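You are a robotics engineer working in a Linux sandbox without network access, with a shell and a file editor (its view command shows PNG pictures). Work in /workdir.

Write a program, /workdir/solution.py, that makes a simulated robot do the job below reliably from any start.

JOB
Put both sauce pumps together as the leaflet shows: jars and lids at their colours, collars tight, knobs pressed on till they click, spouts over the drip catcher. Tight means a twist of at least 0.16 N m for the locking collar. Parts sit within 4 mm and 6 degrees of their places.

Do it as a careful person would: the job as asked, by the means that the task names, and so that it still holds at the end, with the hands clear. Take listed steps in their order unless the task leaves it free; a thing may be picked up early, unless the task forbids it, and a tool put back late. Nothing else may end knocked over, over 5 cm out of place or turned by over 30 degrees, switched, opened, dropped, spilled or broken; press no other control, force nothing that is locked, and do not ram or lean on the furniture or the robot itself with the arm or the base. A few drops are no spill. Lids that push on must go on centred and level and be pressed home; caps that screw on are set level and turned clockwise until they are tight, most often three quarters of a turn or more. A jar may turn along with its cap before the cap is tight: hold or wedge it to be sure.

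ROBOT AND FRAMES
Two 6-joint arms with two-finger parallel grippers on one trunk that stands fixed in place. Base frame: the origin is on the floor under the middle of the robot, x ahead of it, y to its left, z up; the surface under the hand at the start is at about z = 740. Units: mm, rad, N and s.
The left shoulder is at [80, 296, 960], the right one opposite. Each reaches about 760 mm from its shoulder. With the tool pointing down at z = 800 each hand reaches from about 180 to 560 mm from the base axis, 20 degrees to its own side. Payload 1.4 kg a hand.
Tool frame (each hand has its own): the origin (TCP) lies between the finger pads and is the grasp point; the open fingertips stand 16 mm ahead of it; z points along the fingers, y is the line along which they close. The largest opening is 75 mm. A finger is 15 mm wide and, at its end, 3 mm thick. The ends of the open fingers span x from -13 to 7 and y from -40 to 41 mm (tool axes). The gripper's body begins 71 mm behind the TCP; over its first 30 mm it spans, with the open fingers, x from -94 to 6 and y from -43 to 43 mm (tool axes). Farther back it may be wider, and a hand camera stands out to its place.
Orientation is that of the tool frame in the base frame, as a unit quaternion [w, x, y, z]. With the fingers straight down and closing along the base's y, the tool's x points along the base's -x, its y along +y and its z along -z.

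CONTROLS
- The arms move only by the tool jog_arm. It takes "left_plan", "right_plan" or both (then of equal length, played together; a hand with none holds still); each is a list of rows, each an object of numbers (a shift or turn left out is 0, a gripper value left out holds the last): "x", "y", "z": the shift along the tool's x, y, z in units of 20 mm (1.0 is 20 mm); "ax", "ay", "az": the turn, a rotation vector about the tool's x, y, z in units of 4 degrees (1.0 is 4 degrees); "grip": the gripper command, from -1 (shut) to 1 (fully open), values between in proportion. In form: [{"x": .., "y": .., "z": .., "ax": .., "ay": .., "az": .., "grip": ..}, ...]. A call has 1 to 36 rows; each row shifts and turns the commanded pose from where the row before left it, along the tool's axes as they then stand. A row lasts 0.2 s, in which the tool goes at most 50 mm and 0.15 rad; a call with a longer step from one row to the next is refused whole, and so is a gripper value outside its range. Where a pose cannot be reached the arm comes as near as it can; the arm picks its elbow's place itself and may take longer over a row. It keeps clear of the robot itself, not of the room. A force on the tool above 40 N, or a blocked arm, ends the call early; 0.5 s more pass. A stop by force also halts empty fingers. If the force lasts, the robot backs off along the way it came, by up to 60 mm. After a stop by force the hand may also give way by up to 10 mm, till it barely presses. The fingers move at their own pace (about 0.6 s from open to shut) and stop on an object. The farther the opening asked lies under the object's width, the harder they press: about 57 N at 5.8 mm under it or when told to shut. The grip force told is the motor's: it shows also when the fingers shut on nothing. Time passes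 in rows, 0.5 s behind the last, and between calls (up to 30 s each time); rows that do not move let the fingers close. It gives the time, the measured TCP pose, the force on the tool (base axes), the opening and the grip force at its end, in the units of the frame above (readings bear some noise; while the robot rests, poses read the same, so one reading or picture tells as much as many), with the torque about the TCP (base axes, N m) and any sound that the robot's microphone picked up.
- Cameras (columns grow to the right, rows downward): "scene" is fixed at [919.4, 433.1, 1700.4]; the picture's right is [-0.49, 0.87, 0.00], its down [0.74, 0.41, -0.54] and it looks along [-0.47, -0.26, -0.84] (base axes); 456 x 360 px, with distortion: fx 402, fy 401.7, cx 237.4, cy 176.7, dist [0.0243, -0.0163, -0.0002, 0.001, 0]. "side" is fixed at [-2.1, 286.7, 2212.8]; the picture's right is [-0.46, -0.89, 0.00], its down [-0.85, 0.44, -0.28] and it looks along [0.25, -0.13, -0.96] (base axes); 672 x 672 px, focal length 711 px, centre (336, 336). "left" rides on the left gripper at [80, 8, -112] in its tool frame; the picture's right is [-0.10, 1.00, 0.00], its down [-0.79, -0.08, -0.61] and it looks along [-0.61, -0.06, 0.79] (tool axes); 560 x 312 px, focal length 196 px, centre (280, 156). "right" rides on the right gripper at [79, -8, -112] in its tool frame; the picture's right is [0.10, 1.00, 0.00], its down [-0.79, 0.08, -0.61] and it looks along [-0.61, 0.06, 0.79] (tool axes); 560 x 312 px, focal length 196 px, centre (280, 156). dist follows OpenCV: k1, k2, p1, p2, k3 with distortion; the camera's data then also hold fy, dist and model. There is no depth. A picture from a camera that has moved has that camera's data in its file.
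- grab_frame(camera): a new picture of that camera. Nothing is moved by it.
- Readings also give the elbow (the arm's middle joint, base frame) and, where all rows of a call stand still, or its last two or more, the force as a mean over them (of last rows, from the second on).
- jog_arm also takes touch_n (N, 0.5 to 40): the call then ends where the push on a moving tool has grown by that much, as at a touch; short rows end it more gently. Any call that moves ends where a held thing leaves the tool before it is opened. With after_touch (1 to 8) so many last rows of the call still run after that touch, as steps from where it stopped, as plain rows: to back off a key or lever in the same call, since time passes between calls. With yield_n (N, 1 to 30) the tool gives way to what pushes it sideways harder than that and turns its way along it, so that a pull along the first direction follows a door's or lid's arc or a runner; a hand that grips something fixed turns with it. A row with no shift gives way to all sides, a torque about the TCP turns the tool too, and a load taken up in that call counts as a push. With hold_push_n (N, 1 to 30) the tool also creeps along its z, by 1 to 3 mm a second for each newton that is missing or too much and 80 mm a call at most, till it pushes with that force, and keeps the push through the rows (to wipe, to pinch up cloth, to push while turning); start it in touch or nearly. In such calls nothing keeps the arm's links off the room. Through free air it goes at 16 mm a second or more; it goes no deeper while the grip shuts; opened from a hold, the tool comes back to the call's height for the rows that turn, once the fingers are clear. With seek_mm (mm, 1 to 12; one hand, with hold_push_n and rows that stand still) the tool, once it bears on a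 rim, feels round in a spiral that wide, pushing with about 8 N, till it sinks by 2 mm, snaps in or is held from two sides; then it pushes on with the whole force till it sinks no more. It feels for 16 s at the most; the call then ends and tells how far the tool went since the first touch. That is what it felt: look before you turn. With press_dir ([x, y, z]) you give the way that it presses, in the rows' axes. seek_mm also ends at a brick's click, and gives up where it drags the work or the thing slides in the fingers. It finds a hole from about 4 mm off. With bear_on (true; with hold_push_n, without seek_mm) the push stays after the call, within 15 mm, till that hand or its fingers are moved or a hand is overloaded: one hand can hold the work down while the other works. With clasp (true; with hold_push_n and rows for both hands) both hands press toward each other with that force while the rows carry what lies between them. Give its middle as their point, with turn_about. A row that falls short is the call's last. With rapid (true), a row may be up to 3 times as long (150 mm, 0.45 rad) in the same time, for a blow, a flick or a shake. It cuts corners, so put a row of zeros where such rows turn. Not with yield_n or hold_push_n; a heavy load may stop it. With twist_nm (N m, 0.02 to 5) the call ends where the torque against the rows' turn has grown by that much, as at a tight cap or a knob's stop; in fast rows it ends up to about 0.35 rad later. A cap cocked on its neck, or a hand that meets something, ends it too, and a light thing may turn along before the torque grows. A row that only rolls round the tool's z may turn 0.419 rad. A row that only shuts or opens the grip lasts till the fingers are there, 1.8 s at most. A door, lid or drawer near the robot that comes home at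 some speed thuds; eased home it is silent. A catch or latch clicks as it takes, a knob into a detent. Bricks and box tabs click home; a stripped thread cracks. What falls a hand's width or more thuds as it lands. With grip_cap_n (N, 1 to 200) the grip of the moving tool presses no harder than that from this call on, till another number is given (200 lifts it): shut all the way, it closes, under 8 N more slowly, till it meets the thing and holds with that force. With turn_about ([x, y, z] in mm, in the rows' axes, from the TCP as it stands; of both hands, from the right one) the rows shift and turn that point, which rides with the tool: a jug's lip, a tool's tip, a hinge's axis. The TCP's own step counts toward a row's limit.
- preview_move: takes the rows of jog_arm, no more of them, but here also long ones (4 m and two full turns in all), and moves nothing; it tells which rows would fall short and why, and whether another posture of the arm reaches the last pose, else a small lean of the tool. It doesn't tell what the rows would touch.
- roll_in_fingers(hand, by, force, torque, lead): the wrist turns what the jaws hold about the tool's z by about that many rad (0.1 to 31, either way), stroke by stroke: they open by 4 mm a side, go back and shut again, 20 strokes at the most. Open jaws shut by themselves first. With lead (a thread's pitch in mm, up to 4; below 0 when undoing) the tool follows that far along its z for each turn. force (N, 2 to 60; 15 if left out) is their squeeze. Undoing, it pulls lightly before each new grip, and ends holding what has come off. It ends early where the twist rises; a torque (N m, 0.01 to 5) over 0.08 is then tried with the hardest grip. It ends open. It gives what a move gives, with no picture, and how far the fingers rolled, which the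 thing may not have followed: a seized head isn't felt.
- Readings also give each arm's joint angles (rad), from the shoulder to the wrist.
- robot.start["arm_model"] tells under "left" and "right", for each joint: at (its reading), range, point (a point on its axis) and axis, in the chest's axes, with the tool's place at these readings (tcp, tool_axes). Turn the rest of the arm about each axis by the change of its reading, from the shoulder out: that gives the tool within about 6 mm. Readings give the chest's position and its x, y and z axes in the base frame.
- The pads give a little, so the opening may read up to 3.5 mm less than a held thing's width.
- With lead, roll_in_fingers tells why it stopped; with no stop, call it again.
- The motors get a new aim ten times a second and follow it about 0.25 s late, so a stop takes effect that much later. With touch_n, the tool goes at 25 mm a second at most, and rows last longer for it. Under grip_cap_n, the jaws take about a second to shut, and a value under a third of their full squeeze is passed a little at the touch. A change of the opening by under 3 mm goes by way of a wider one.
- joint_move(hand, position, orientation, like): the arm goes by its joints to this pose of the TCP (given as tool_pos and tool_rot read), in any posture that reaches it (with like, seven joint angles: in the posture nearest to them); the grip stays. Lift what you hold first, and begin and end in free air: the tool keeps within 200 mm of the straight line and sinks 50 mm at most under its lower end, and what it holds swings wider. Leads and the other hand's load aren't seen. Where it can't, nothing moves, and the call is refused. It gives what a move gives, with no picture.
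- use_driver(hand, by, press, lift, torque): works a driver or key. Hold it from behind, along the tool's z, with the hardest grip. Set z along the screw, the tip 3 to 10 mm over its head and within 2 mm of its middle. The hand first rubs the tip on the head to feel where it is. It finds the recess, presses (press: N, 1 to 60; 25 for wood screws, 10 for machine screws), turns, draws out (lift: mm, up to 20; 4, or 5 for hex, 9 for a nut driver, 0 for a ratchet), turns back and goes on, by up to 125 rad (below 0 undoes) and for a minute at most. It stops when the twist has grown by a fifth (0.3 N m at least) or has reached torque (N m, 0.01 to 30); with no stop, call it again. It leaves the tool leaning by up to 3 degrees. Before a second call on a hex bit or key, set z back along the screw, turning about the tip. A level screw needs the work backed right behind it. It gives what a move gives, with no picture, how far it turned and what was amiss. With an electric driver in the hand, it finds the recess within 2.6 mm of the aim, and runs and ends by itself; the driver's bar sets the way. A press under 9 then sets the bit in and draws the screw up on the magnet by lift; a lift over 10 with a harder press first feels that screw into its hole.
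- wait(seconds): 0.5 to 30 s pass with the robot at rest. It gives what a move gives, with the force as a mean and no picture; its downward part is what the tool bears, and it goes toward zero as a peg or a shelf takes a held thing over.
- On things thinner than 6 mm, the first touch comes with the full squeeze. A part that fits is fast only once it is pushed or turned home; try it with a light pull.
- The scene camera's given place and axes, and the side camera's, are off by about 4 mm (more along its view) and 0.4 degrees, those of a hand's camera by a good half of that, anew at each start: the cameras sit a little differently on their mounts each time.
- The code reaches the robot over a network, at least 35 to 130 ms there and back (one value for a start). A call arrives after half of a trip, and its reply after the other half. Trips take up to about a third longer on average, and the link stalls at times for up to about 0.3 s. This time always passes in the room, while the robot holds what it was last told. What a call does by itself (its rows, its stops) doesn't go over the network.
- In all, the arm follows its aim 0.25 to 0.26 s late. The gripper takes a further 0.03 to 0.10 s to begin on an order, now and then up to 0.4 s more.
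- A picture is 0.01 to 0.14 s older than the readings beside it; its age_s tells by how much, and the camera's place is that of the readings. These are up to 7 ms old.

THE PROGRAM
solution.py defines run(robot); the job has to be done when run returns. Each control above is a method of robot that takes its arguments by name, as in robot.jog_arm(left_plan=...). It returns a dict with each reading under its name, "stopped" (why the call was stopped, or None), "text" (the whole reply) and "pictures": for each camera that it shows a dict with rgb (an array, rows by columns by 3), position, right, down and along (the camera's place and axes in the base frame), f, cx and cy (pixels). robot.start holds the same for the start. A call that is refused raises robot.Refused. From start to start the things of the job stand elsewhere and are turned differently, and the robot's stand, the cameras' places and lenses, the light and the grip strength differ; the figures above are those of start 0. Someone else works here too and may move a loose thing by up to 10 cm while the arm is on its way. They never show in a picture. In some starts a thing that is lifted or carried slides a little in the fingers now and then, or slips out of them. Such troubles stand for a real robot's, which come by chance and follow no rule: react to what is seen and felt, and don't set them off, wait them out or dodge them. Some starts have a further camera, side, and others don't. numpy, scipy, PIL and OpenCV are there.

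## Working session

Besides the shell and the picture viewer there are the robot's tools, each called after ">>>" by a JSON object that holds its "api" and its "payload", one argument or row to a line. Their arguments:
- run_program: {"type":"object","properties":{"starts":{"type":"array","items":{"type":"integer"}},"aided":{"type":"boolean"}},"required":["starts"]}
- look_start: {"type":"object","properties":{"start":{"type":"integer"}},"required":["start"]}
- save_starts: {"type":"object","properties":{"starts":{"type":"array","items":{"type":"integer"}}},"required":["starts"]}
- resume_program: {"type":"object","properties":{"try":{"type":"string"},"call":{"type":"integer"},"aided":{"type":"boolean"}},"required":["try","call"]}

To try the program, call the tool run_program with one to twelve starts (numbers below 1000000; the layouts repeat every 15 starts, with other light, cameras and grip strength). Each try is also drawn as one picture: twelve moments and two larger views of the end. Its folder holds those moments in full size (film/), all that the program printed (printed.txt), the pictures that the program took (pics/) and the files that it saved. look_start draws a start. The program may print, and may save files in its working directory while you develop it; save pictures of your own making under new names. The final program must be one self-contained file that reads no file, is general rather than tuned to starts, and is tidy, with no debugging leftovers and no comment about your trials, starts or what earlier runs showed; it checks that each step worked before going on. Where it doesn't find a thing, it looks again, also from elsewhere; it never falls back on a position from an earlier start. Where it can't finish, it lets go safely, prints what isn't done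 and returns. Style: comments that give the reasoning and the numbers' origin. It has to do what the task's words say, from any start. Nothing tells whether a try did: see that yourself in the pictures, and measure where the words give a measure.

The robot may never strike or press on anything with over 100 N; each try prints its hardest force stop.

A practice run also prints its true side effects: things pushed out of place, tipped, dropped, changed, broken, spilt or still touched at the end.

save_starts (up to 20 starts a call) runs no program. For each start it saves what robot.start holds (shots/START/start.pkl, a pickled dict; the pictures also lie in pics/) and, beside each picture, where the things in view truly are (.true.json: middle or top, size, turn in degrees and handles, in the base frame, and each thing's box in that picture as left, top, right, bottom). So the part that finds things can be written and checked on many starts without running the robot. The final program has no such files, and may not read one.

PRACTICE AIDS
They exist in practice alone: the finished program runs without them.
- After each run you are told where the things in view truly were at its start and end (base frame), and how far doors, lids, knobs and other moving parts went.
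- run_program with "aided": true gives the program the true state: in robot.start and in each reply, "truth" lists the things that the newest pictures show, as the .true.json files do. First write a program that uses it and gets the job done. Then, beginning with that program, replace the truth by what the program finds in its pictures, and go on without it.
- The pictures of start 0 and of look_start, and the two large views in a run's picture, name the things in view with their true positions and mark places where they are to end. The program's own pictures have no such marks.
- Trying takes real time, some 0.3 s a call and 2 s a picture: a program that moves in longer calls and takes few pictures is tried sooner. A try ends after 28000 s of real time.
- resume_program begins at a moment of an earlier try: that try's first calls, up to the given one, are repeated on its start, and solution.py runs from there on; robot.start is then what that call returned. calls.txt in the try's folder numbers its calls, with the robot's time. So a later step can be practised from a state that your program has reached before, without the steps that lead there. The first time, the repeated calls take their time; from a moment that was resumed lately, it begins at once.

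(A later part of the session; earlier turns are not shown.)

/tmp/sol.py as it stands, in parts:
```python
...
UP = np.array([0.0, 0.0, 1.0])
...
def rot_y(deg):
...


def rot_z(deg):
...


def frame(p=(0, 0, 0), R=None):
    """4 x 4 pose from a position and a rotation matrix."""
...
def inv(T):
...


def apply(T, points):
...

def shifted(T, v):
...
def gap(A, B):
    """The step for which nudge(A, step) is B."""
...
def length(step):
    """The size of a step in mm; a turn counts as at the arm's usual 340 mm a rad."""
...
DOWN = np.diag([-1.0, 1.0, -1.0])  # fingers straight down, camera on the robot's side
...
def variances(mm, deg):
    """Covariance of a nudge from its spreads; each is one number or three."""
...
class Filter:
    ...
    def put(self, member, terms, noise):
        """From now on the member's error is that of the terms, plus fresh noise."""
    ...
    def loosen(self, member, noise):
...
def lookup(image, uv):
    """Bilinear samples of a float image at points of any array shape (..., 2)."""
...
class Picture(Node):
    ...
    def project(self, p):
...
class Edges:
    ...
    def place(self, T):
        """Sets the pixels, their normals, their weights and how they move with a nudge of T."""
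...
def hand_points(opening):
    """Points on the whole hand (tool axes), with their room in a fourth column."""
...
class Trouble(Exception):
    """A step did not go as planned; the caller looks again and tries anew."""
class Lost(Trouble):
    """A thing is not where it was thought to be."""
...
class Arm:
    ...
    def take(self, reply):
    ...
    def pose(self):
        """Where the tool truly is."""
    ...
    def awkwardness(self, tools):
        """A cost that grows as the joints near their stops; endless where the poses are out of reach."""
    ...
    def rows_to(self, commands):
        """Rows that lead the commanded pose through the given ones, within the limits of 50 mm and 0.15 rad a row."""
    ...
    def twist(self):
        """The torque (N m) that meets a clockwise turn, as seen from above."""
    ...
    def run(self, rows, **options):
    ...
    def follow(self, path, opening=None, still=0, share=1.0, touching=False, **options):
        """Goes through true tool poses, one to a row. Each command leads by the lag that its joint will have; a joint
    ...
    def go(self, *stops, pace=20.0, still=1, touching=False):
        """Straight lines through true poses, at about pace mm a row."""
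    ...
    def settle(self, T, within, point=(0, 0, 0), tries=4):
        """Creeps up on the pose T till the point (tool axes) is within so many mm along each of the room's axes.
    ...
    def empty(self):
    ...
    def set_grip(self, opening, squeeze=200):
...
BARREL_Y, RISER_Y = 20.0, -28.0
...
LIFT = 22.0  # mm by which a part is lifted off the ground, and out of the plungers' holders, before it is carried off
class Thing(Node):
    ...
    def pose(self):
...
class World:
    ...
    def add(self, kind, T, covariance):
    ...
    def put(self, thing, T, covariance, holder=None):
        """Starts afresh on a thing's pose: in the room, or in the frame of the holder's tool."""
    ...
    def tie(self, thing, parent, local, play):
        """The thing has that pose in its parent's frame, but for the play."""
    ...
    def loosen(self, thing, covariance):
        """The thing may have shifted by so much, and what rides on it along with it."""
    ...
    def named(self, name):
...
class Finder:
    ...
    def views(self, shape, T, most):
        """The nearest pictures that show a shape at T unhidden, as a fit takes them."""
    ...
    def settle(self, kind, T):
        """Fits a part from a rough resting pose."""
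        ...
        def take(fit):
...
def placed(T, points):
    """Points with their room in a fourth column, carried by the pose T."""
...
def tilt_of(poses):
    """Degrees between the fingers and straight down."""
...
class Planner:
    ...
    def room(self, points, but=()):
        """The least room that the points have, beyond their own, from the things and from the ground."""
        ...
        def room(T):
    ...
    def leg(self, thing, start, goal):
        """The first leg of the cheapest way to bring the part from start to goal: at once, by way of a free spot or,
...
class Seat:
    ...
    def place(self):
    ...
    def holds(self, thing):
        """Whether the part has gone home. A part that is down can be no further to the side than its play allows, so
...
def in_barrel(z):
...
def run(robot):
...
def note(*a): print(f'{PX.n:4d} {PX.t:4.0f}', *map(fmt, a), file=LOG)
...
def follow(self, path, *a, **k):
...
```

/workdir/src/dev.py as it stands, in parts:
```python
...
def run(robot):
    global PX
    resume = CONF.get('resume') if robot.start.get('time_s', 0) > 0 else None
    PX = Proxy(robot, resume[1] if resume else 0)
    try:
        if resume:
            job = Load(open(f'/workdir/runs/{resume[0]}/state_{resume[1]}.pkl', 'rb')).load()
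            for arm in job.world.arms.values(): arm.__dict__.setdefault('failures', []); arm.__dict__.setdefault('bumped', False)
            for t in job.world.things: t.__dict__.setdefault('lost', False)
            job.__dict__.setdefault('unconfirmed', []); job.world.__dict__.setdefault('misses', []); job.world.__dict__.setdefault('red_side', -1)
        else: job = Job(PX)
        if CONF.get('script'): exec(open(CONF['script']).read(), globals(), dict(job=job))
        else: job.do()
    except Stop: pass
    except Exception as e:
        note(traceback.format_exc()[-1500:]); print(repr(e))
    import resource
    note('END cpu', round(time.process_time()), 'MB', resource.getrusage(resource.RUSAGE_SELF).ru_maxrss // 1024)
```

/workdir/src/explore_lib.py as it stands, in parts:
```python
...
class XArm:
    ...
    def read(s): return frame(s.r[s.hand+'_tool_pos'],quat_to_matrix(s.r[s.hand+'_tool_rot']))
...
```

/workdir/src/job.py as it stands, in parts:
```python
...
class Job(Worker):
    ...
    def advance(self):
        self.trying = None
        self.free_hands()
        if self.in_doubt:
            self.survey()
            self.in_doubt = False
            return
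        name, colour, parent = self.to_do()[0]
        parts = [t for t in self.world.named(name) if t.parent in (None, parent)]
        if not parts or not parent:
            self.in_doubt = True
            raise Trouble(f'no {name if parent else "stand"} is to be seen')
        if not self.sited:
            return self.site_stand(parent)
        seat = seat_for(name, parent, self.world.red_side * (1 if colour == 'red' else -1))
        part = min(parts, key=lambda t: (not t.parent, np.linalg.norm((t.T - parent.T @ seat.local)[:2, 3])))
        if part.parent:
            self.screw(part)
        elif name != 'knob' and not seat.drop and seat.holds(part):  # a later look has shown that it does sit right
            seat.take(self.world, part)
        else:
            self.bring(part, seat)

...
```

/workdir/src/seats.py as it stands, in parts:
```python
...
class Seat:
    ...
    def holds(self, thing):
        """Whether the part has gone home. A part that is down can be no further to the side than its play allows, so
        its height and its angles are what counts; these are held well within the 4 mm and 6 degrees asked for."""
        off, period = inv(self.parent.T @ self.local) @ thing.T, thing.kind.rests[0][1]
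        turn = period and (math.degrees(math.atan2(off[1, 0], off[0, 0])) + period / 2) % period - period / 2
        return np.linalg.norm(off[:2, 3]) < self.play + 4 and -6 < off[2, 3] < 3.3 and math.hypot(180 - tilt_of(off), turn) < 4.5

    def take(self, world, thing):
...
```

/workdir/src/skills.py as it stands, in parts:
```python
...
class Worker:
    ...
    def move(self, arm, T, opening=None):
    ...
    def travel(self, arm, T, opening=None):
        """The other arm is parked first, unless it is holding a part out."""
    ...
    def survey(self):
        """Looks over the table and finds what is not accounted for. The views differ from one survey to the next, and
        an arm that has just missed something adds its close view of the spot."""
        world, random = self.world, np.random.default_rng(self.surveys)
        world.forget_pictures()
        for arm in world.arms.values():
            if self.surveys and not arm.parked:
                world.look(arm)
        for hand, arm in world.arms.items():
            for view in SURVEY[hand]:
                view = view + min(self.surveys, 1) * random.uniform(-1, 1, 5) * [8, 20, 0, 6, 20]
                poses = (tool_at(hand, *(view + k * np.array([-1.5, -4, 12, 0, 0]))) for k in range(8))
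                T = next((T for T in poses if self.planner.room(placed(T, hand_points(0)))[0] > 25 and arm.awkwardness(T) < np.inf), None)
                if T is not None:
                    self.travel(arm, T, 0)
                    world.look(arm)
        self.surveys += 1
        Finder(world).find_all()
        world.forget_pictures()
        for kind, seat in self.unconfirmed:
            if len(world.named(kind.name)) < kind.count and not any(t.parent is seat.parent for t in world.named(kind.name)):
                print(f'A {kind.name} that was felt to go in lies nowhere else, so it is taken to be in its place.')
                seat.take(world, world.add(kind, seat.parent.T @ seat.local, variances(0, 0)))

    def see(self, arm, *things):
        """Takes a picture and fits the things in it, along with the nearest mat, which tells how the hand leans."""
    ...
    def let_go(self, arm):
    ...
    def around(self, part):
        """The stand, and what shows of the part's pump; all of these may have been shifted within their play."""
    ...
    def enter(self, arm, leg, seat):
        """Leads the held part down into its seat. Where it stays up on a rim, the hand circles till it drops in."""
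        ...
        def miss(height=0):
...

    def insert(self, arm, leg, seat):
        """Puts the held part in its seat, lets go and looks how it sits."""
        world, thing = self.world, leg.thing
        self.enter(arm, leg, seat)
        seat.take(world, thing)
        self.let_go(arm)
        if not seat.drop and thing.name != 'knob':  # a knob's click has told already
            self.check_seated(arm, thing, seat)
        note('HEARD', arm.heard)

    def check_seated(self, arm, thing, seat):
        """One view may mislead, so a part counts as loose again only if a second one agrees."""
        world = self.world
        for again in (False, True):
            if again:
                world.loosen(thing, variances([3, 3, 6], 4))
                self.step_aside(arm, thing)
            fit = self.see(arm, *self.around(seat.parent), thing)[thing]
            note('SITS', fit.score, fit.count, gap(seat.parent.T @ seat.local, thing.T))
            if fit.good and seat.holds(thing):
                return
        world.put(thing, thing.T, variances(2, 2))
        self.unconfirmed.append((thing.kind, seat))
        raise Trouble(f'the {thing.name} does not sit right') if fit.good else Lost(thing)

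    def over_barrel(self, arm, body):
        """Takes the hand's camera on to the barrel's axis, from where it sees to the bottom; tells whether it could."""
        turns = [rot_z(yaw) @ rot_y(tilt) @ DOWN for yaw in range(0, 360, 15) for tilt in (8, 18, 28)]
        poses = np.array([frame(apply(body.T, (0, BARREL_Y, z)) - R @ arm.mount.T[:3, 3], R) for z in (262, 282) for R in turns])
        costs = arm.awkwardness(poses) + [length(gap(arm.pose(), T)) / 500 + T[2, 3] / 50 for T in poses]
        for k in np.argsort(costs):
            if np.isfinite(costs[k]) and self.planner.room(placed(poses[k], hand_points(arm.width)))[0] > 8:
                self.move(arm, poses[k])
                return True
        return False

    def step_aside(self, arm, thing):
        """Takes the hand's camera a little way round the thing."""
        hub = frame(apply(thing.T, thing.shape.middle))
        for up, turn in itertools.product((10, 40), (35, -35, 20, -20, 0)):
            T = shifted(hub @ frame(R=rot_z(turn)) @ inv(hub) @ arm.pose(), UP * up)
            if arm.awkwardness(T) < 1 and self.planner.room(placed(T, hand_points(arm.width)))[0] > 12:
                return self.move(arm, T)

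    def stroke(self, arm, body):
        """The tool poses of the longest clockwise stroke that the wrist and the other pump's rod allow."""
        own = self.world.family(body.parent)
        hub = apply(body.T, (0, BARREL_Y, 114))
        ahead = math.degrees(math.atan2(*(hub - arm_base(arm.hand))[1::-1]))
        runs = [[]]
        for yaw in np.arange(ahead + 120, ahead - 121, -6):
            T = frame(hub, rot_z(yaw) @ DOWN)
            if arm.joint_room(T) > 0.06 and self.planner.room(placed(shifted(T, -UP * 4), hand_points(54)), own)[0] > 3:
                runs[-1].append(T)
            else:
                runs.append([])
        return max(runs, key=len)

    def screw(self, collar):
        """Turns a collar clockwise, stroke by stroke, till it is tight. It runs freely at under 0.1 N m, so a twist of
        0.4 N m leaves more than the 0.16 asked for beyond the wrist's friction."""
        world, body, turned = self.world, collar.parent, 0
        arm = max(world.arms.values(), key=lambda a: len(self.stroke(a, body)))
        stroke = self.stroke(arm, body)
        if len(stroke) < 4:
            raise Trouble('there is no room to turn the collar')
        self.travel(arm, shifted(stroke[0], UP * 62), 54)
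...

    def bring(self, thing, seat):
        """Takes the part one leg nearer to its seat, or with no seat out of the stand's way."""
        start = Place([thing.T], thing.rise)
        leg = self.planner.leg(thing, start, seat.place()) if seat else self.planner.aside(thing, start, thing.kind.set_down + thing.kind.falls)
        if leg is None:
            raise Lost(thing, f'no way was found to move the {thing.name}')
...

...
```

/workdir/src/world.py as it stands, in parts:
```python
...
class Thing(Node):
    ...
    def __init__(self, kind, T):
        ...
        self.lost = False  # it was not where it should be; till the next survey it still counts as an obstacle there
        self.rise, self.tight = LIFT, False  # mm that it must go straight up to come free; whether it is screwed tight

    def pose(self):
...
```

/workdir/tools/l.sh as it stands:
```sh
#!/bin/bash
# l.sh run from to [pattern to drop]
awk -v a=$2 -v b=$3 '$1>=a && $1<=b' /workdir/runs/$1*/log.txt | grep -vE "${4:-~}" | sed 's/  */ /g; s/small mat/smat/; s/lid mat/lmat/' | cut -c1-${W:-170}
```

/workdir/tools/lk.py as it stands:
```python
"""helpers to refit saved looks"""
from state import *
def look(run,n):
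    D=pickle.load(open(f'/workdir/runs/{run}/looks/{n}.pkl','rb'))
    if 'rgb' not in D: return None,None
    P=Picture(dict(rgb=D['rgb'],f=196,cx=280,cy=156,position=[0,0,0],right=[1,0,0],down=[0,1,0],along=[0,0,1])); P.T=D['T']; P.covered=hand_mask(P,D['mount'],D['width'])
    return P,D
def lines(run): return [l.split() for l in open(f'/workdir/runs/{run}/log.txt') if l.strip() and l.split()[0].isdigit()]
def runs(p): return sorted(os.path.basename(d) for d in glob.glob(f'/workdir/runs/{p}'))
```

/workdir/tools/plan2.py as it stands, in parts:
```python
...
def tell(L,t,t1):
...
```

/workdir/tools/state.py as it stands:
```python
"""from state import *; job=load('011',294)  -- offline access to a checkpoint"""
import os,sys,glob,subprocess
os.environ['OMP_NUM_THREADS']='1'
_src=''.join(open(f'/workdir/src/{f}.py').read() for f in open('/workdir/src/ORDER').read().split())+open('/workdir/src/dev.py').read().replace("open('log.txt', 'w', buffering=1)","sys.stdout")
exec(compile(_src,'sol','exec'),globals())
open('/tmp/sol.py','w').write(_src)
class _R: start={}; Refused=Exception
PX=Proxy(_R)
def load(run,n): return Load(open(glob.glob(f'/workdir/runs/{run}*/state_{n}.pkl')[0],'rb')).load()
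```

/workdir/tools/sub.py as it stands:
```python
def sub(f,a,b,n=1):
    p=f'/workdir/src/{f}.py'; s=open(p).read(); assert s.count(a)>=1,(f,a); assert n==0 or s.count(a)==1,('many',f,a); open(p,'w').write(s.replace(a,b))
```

>>> {"api": "resume_program", "payload": {
  "try": "025_start11",
  "call": 230,
  "aided": true
}}

```text
start 11: the program ran to its end; ended at 410 s after 64 calls; force stops 0; side effects: none; picture: runs/029_start11/film.png
truly, at the start (base frame, mm): pump stand middle [505.0, 223.0, 766.0], turned -93.0 degrees; drip catcher middle [333.0, 556.0, 757.0], turned -91.0 degrees; red sauce jar middle [433.0, 519.0, 790.0], turned -91.0 degrees; pump body middle [578.0, 619.0, 800.0], turned -25.0 degrees; red jar lid middle [374.0, 395.0, 764.0], turned -91.0 degrees; valve ball middle [428.0, -32.0, 755.0], turned -124.0 degrees; pump spring middle [481.0, -152.0, 770.0], turned -12.0 degrees; pump plunger middle [565.0, 52.0, 792.0], turned -91.0 degrees; pump spout middle [580.0, -115.0, 756.0], turned -54.0 degrees; yellow sauce jar middle [445.0, 656.0, 790.0], turned -1.0 degrees; pump body middle [545.0, 517.0, 800.0], turned -91.0 degrees; yellow jar lid middle [517.0, 393.0, 764.0], turned -91.0 degrees; valve ball middle [267.0, 220.0, 747.0], turned 157.0 degrees; pump spring middle [370.0, 313.0, 762.0], turned -53.0 degrees; pump plunger middle [563.0, -18.0, 792.0], turned -91.0 degrees; pump spout middle [532.0, -217.0, 752.0], turned 70.0 degrees
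truly, at the end (base frame, mm): pump stand middle [427.0, 205.0, 766.0], turned -90.0 degrees; drip catcher middle [368.0, 205.0, 756.0], turned -90.0 degrees; red sauce jar middle [459.0, 256.0, 790.0], turned -90.0 degrees; pump body middle [461.0, 154.0, 804.0], turned -90.0 degrees; red jar lid middle [459.0, 257.0, 837.0], turned -90.0 degrees; valve ball middle [482.0, 153.0, 767.0], turned -62.0 degrees; pump spring middle [481.0, -152.0, 770.0], turned -12.0 degrees; pump plunger middle [565.0, 51.0, 792.0], turned -91.0 degrees; pump spout middle [580.0, -115.0, 756.0], turned -54.0 degrees; yellow sauce jar middle [460.0, 155.0, 790.0], turned -90.0 degrees; pump body middle [458.0, 256.0, 804.0], turned -90.0 degrees; yellow jar lid middle [461.0, 154.0, 837.0], turned -91.0 degrees; valve ball middle [478.0, 257.0, 767.0], turned 126.0 degrees; pump spring middle [478.0, 257.0, 800.0], turned 17.0 degrees; pump plunger middle [564.0, -19.0, 792.0], turned -91.0 degrees; pump spout middle [532.0, -217.0, 752.0], turned 70.0 degrees
```

```bash
cd /workdir; grep -E "DOWN|sank|circ| at " runs/029_start11/log.txt | cut -c1-150; N=$(grep DOWN runs/029_start11/log.txt | awk '{printf "%s,",$1}'); python3 tools/looks.py 029_start11 "[$N]" 4 4 "230,0,330,130" raw
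```

```text
 234  333 at [ 0.2 -0.7  0.5]
 243  342 sank -4 [ 0.5 -0.5  0.7] [ 0.3 -0.1  1.2]
 247  349 DOWN red ball True left red jar [ -2.7  17.8 265.6]
 249  351 DOWN red ball True left yellow jar [  7.4  17.8 263. ]
 253  359 at [-2.4  5.4  2.2]
 268  376 sank -4 [ 3.9 -1.5  0.6] [ 0.6 -1.   1.9]
 274  385 at [ 0.9 -2.8 -1.1]
 286  399 sank 9.50 [ 1.9  1.4 -0.4] [ 0.6 -0.7  1.1]
 287  400 sank 0.50 [ 1.3  0.8 -0.2] [0.  0.7 0.8]
 288  401 sank -4 [1.3 1.  0.2] [0.5 1.  0.8]
 292  408 DOWN red spring, yellow ball True left red jar [ -0.7  17.5 261.5]
 294  410 DOWN red spring, yellow ball True left yellow jar [  3.   19.4 260.1]
```

View /workdir/view/a.png

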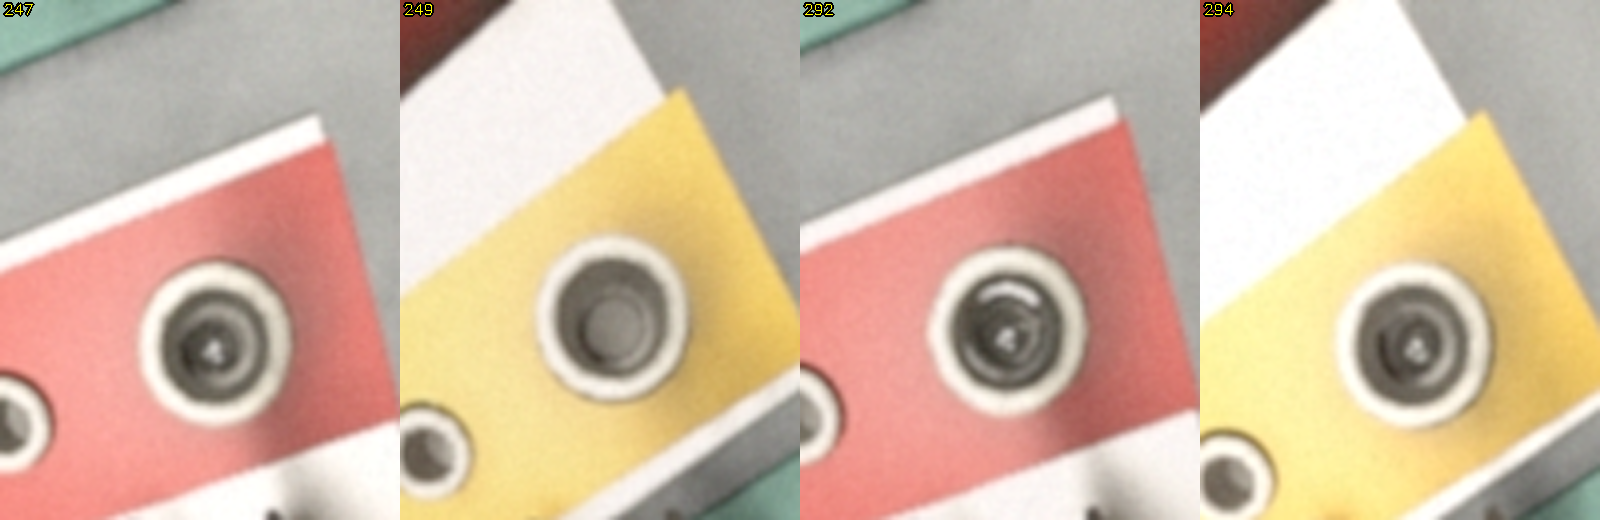

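```bash
cd /workdir/tools; cat > t2.py <<'EOF'
from lk import *
def gleam(P,T,z,bright,dull):
    ring=np.array([rot_z(a)[:,0] for a in range(0,360,10)])
    light=[lookup(np.float32(P.rgb[...,1]),P.project(apply(T@in_barrel(z),np.multiply.outer(radii,ring))))+8 for radii in (bright,dull)]
    return light[0].max()/np.median(light[1])
for n,j in ((247,0),(249,1),(292,0),(294,1)):
    P,D=look('029_start11',n); T=min([T for k,T,h,_ in D['things'] if k=='body'],key=lambda T:np.linalg.norm(inv(T)[:2,3]-[0,20]))
    print(n,'ball',gleam(P,T,21,[0,1,2,3],[5]).round(2),'spring',gleam(P,T,69,[7.5,8.3,9.1],[6,9.5]).round(2))
EOF
python3 t2.py
```

```text
247 ball 2.81 spring 1.81
249 ball 1.13 spring 1.52
292 ball 2.68 spring 2.27
294 ball 2.43 spring 2.01
```

```bash
cd /workdir/tools; cat > t2.py <<'EOF'
from lk import *
def gleam(P,T,z,radii):
    ring=np.array([rot_z(a)[:,0] for a in range(0,360,10)])
    light=lookup(np.float32(P.rgb[...,1]),P.project(apply(T@in_barrel(z),np.multiply.outer(radii,ring))))+8
    return np.percentile(light[1:-1].max(0)/np.maximum(light[0],light[-1]),85)
for n,j in ((247,0),(249,1),(292,0),(294,1)):
    P,D=look('029_start11',n); T=min([T for k,T,h,_ in D['things'] if k=='body'],key=lambda T:np.linalg.norm(inv(T)[:2,3]-[0,20]))
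    print(n,'ball',gleam(P,T,21,[5,0,1,2,3,5]).round(2),'spring',[gleam(P,T,69,r).round(2) for r in ([6,7.5,8.3,9.1,10.5],[6,8,9,11],[7,8.5,9.5,11])])
EOF
python3 t2.py
```

```text
247 ball 2.33 spring [np.float32(1.39), np.float32(1.49), np.float32(1.28)]
249 ball 1.19 spring [np.float32(1.12), np.float32(1.09), np.float32(1.07)]
292 ball 2.73 spring [np.float32(1.23), np.float32(1.45), np.float32(1.5)]
294 ball 2.29 spring [np.float32(1.31), np.float32(1.35), np.float32(1.27)]
```

```bash
cd /workdir; grep -h COLLAR runs/02[45]_*/log.txt; W=130 bash tools/l.sh 025_start11 455 515 'fit|MARK' | head -70
```

```text
2328 2720 COLLAR 2002.72 [-4.8 20.7 84.4]
 637  947 COLLAR 1072.21 [ 1.  20.5 91.4]
 711 1112 COLLAR 1071.71 [ 0.5 20.7 91. ]
 515  794 COLLAR 1071.75 [-1.3 19.9 87.9]
 602  977 COLLAR 1073.81 [ 1.  20.7 89.7]
 513  774 COLLAR 1074.37 [ 0.4 20.6 91.1]
 676 1044 COLLAR 1078.00 [ 0.9 20.3 89.7]
 505  802 COLLAR 1069.35 [ 0.  21.  87.4]
 599  993 COLLAR 1071.49 [ 0.4 20.9 89.9]
 456 656 over [-0.3 -0.5 4.3]
 457 657 sank 53 [-0.7 1. 0.7] [ 4.6 -0.8 1.1]
 458 659 sank 44 [-1.4 0.9 -0.6] [0.2 0.1 1.1]
 459 661 sank -4 [-0.4 0.1 1.4] [-1.3 0.8 1.3]
 462 664 SITS 0.46 123.69 [-1.3 -0.3 -0.8][ 0.8 -0.7 -0. ]
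 462 664 HEARD set()
 466 668 regrip [-1.5 0.3 -0.2] 27 collar [-1.8 19.8 93.6]
 468 676 turned 156 0.02 40.00 [ 4.6 -0.1 0.2]
 471 684 regrip [-0.1 0.9 1.3] 27 collar [-1.5 19.6 92.6]
 473 694 turned 312 0.05 40.00 [4.7 0.5 0.1]
 476 701 regrip [-0.6 2.9 0.6] 27 collar [-1.6 19.8 91.4]
 480 712 turned 467 0.06 39.70 [ 4.9 -1.3 -0.2]
 483 719 regrip [ 0. 1.9 -0.5] 27 collar [-1.7 19.6 90.4]
 485 728 turned 623 0.06 39.00 [ 4.9 -0.3 0.2]
 488 736 regrip [ 0.9 -0. -0.6] 27 collar [-1.6 19.3 89.5]
 490 746 turned 778 0.04 39.40 [-0.3 1.5 -0.3]
 493 753 regrip [-0.1 1.5 0. ] 27 collar [-1.7 19.5 88.5]
 495 762 turned 934 0.08 39.70 [4.9 0.2 0.5]
 498 770 regrip [ 0.5 -0.2 1.4] 27 collar [-1.5 19.5 87.6]
 500 779 << jog_arm {'stopped': 'stopped in row 24 (left hand): the torque grew by the amount asked'}
 500 779 turned 1072 -0.01 40.00 [-0.2 -0.1 -0.1]
 501 780 tighten 0.07 -0.38 30.80
 502 781 tighten 0.21 -0.38 31.30
 503 782 tighten 0.28 -0.39 30.80
 504 783 tighten 0.32 -0.41 30.90
 505 784 tighten 0.31 -0.43 31.10
 506 785 tighten 0.34 -0.45 31.20
 507 786 tighten 0.36 -0.47 31.10
 508 787 tighten 0.29 -0.50 31.00
 509 788 tighten 0.35 -0.52 30.80
 510 789 tighten 0.31 -0.54 31.20
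 511 790 tighten 0.46 -0.55 30.60
 515 794 COLLAR 1071.75 [-1.3 19.9 87.9]
 515 794 LEG collar [ 310.9 -208.7 746.2] right False False 2.70 39.60
```

```bash
cd /workdir/tools; python3 - <<'EOF'
from sub import sub
s=open('/workdir/src/skills.py').read()
a=s.index('    def insert(self'); b=s.index('    def step_aside(')
s=s[:a]+'''    def insert(self, arm, leg, seat):
        """Puts the held part in its seat, lets go and checks that it is there; one that has slipped out on the way may
        still have fallen in. A knob's click has told already, and a collar is checked as it is turned."""
        world, thing = self.world, leg.thing
        try:
            self.enter(arm, leg, seat)
        except Trouble:
            if not arm.empty():
                raise
        felt = not arm.empty()
        seat.take(world, thing)
        self.let_go(arm)
        note('HEARD', arm.heard)
        try:
            if thing.name == 'ball':
                self.check_ball(arm, thing)
            elif thing.name == 'spring':
                self.check_spring(arm, thing, seat, felt)
            elif not (felt and thing.name in ('knob', 'collar')):
                self.check_seated(arm, thing, seat)
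        except Trouble:
            world.put(thing, thing.T, variances(2, 2))
            if felt or thing.name == 'spring':
                self.unconfirmed.append((thing.kind, seat))
            raise

    def check_seated(self, arm, thing, seat):
        """One view may mislead, so a part counts as loose again only if two more, with a wider search, agree."""
        for doubt in (None, variances([3, 3, 6], 4), variances([5, 5, 12], 9)):
            if doubt is not None:
                self.world.loosen(thing, doubt)
                self.step_aside(arm, thing)
            fit = self.see(arm, *self.around(seat.parent), thing)[thing]
            note('SITS', fit.score, fit.count, gap(seat.parent.T @ seat.local, thing.T))
            if fit.good and seat.holds(thing):
                return
        raise Trouble(f'the {thing.name} does not sit right') if fit.good else Lost(thing)

    def check_ball(self, arm, ball):
        """Looks down the barrel. A ball's glint is over twice as light as the ring round it; the bare floor is even."""
        body = ball.parent
        turns = [rot_z(yaw) @ rot_y(tilt) @ DOWN for yaw in range(0, 360, 15) for tilt in (8, 18, 28)]
        poses = np.array([frame(apply(body.T, (0, BARREL_Y, z)) - R @ arm.mount.T[:3, 3], R) for z in (262, 282) for R in turns])
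        self.move_to_any(arm, poses, [length(gap(arm.pose(), T)) / 500 + T[2, 3] / 50 for T in poses])
        fit = self.see(arm, *self.around(body))[body]
        picture, rings = fit.views[0][0], np.multiply.outer([0, 1, 2, 3, 5], [rot_z(a)[:, 0] for a in range(0, 360, 20)])
        light = lookup(np.float32(picture.rgb[..., 1]), picture.project(apply(fit.T @ in_barrel(21), rings))) + 8
        note('GLINT', light[:-1].max() / np.median(light[-1]), inv(fit.T)[:3, 3])
        if light[:-1].max() < 1.5 * np.median(light[-1]):
            raise Lost(ball, 'no ball shows in the barrel')

    def check_spring(self, arm, spring, seat, felt):
        """A spring is let go well inside the barrel, and must not be left sticking out of it."""
        world = self.world
        world.tie(spring, seat.parent, seat.local, variances([0.6, 0.6, 6], 1.5))
        fit = self.see(arm, *self.around(seat.parent), spring)[spring]
        note('MOUTH', fit.score, fit.count, gap(seat.parent.T @ seat.local, spring.T))
        if fit.good and fit.score > 0.42:
            raise Trouble('the spring sticks in the mouth of the barrel')
        if not felt:
            raise Lost(spring, 'the spring slipped out')
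        seat.take(world, spring)

    def move_to_any(self, arm, poses, costs):
        """Goes to the cheapest of the poses that is in reach and has room, if there is one."""
        costs = arm.awkwardness(poses) + costs
        for k in np.argsort(costs):
            if np.isfinite(costs[k]) and self.planner.room(placed(poses[k], hand_points(arm.width)))[0] > 10:
                return self.move(arm, poses[k])

'''+s[b:]
a=s.index("        for up, turn in itertools.product((10, 40)"); b=s.index('    def stroke(')
s=s[:a]+'''        steps = list(itertools.product((10, 40), (35, -35, 20, -20, 0)))
        poses = np.array([shifted(hub @ frame(R=rot_z(turn)) @ inv(hub) @ arm.pose(), UP * up) for up, turn in steps])
        self.move_to_any(arm, poses, [up / 60 - abs(turn) / 30 for up, turn in steps])

'''+s[b:]
a=s.index("    def screw(self"); b=s.index('    def bring(')
s=s[:a]+'''    def tighten(self, arm):
        """Turns on in small steps, and tells whether the twist has come to 0.4 N m. A collar runs freely at under
        0.1 N m, so that leaves more than the 0.16 asked for beyond the wrist's friction."""
        for _ in range(12):
            arm.run(arm.rows_to([arm.aim @ frame(R=rot_z(1.4))] * 2))
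            note('tighten', arm.twist(), arm.q[5], arm.reply[arm.hand + '_grip_force'])
            if arm.twist() > 0.4:
                return True
        return False

    def screw(self, collar):
        """Turns a collar clockwise, stroke by stroke, till it is tight. Its thread has three turns, so one that jams
        much sooner, and still stands high, is cocked: that stroke is undone and made again."""
        world, body = self.world, collar.parent
        arm = max(world.arms.values(), key=lambda a: len(self.stroke(a, body)))
        stroke = self.stroke(arm, body)
        if len(stroke) < 4:
            raise Trouble('there is no room to turn the collar')
        self.travel(arm, shifted(stroke[0], UP * 62), 54)
        self.see(arm, *self.around(body))
        try:
            arm.go(self.stroke(arm, body)[0], pace=12)
            for _ in range(1500 // (6 * len(stroke)) + 2):
                self.see(arm, *self.around(body))
                stroke = self.stroke(arm, body)
                note('regrip', arm.miss(stroke[0]), len(stroke), 'collar', (inv(body.T) @ collar.T)[:3, 3])
                arm.settle(stroke[0], np.array([2, 2, 2]))
                arm.set_grip(0, 35)
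                if not 35 < arm.width < 45:
                    raise Trouble('the fingers do not get hold of the collar')
                start = arm.pose()
                path = [shifted(T, (start - stroke[0])[:3, 3] * [0.5, 0.5, 1] - UP) for T in stroke]
                jammed = arm.follow(path[1:], still=1, touching=True, twist_nm=0.2) and self.tighten(arm)
                angle = math.degrees(gap(start, arm.pose())[5] + 0.1) % 360 - 5.7
                note('turned', round(collar.turned + angle), arm.twist(), arm.width, arm.force)
                world.loosen(collar, variances([0, 0, 1.0], 0))
                collar.tight = bool(jammed) and (collar.turned + angle > 600 or (inv(body.T) @ collar.T)[2, 3] < 91)
                if collar.tight:
                    return
                back = slice(min(max(round(angle / 6), 0), len(stroke) - 1), None, -1)
                if jammed:
                    arm.follow(path[back], still=1, touching=True)
                arm.set_grip(54)
                if not jammed:
                    collar.turned += angle
                    arm.follow(stroke[back], still=1)
            raise Trouble('the collar does not get tight')
        finally:
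            self.let_go(arm)

'''+s[b:]
open('/workdir/src/skills.py','w').write(s)
sub('world',"        self.rise, self.tight = LIFT, False  # mm that it must go straight up to come free; whether it is screwed tight\n",
"        self.rise = LIFT  # mm that it must go straight up to come free\n        self.turned, self.tight = 0.0, False  # degrees by which it has been screwed on, and whether that is enough\n")
sub('seats','''        return np.linalg.norm(off[:2, 3]) < self.play + 4 and -6 < off[2, 3] < 3.3 and math.hypot(180 - tilt_of(off), turn) < 4.5
''','''        return (np.linalg.norm(off[:2, 3]) < self.play + 4 and -6 < off[2, 3] < 3.3 and math.hypot(180 - tilt_of(off), turn) < 4.5
                and thing.name != 'knob')
''')
sub('seats','''well within the 4 mm and 6 degrees asked for."""''','''well within the 4 mm and 6 degrees asked for. Of a
        knob only its click can tell."""''')
sub('job',"elif name != 'knob' and not seat.drop and seat.holds(part):","elif not seat.drop and seat.holds(part):")
sub('dev',"t.__dict__.setdefault('lost', False)","t.__dict__.setdefault('lost', False); t.__dict__.setdefault('turned', 0)")
sub('skills','''        for kind, seat in self.unconfirmed:
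            if len(world.named(kind.name)) < kind.count and not any(t.parent is seat.parent for t in world.named(kind.name)):
                print(f'A {kind.name} that was felt to go in lies nowhere else, so it is taken to be in its place.')
                seat.take(world, world.add(kind, seat.parent.T @ seat.local, variances(0, 0)))
''','''
    def take_stock(self):
        """Surveys the table. A part that was felt to go in, and that two surveys find nowhere else, must be in its seat."""
        def unaccounted():
            return [(kind, seat) for kind, seat in self.unconfirmed if len(self.world.named(kind.name)) < kind.count
                    and not any(t.parent is seat.parent for t in self.world.named(kind.name))]

        self.survey()
        if unaccounted():
            self.survey()
        while unaccounted():
            kind, seat = unaccounted()[0]
            print(f'A {kind.name} could not be seen in its place, but it went in by feel and lies nowhere else.')
            seat.take(self.world, self.world.add(kind, seat.parent.T @ seat.local, variances(0, 0)))
        self.in_doubt = False
''')
sub('job','''            self.survey()
            self.in_doubt = False
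            return
''','''            return self.take_stock()
''')
EOF
grep -n "def let_go" -A4 ../src/skills.py; cd ..; ./build.py calls=1500 minutes=45 trace=0
```

```text
201:    def let_go(self, arm):
202-        arm.set_grip(min(arm.width + 3 + LOOSE, 75))
203-        self.back_off(arm)
204-
205-    def set_down(self, arm, leg, checked=True):
2805 lines
```

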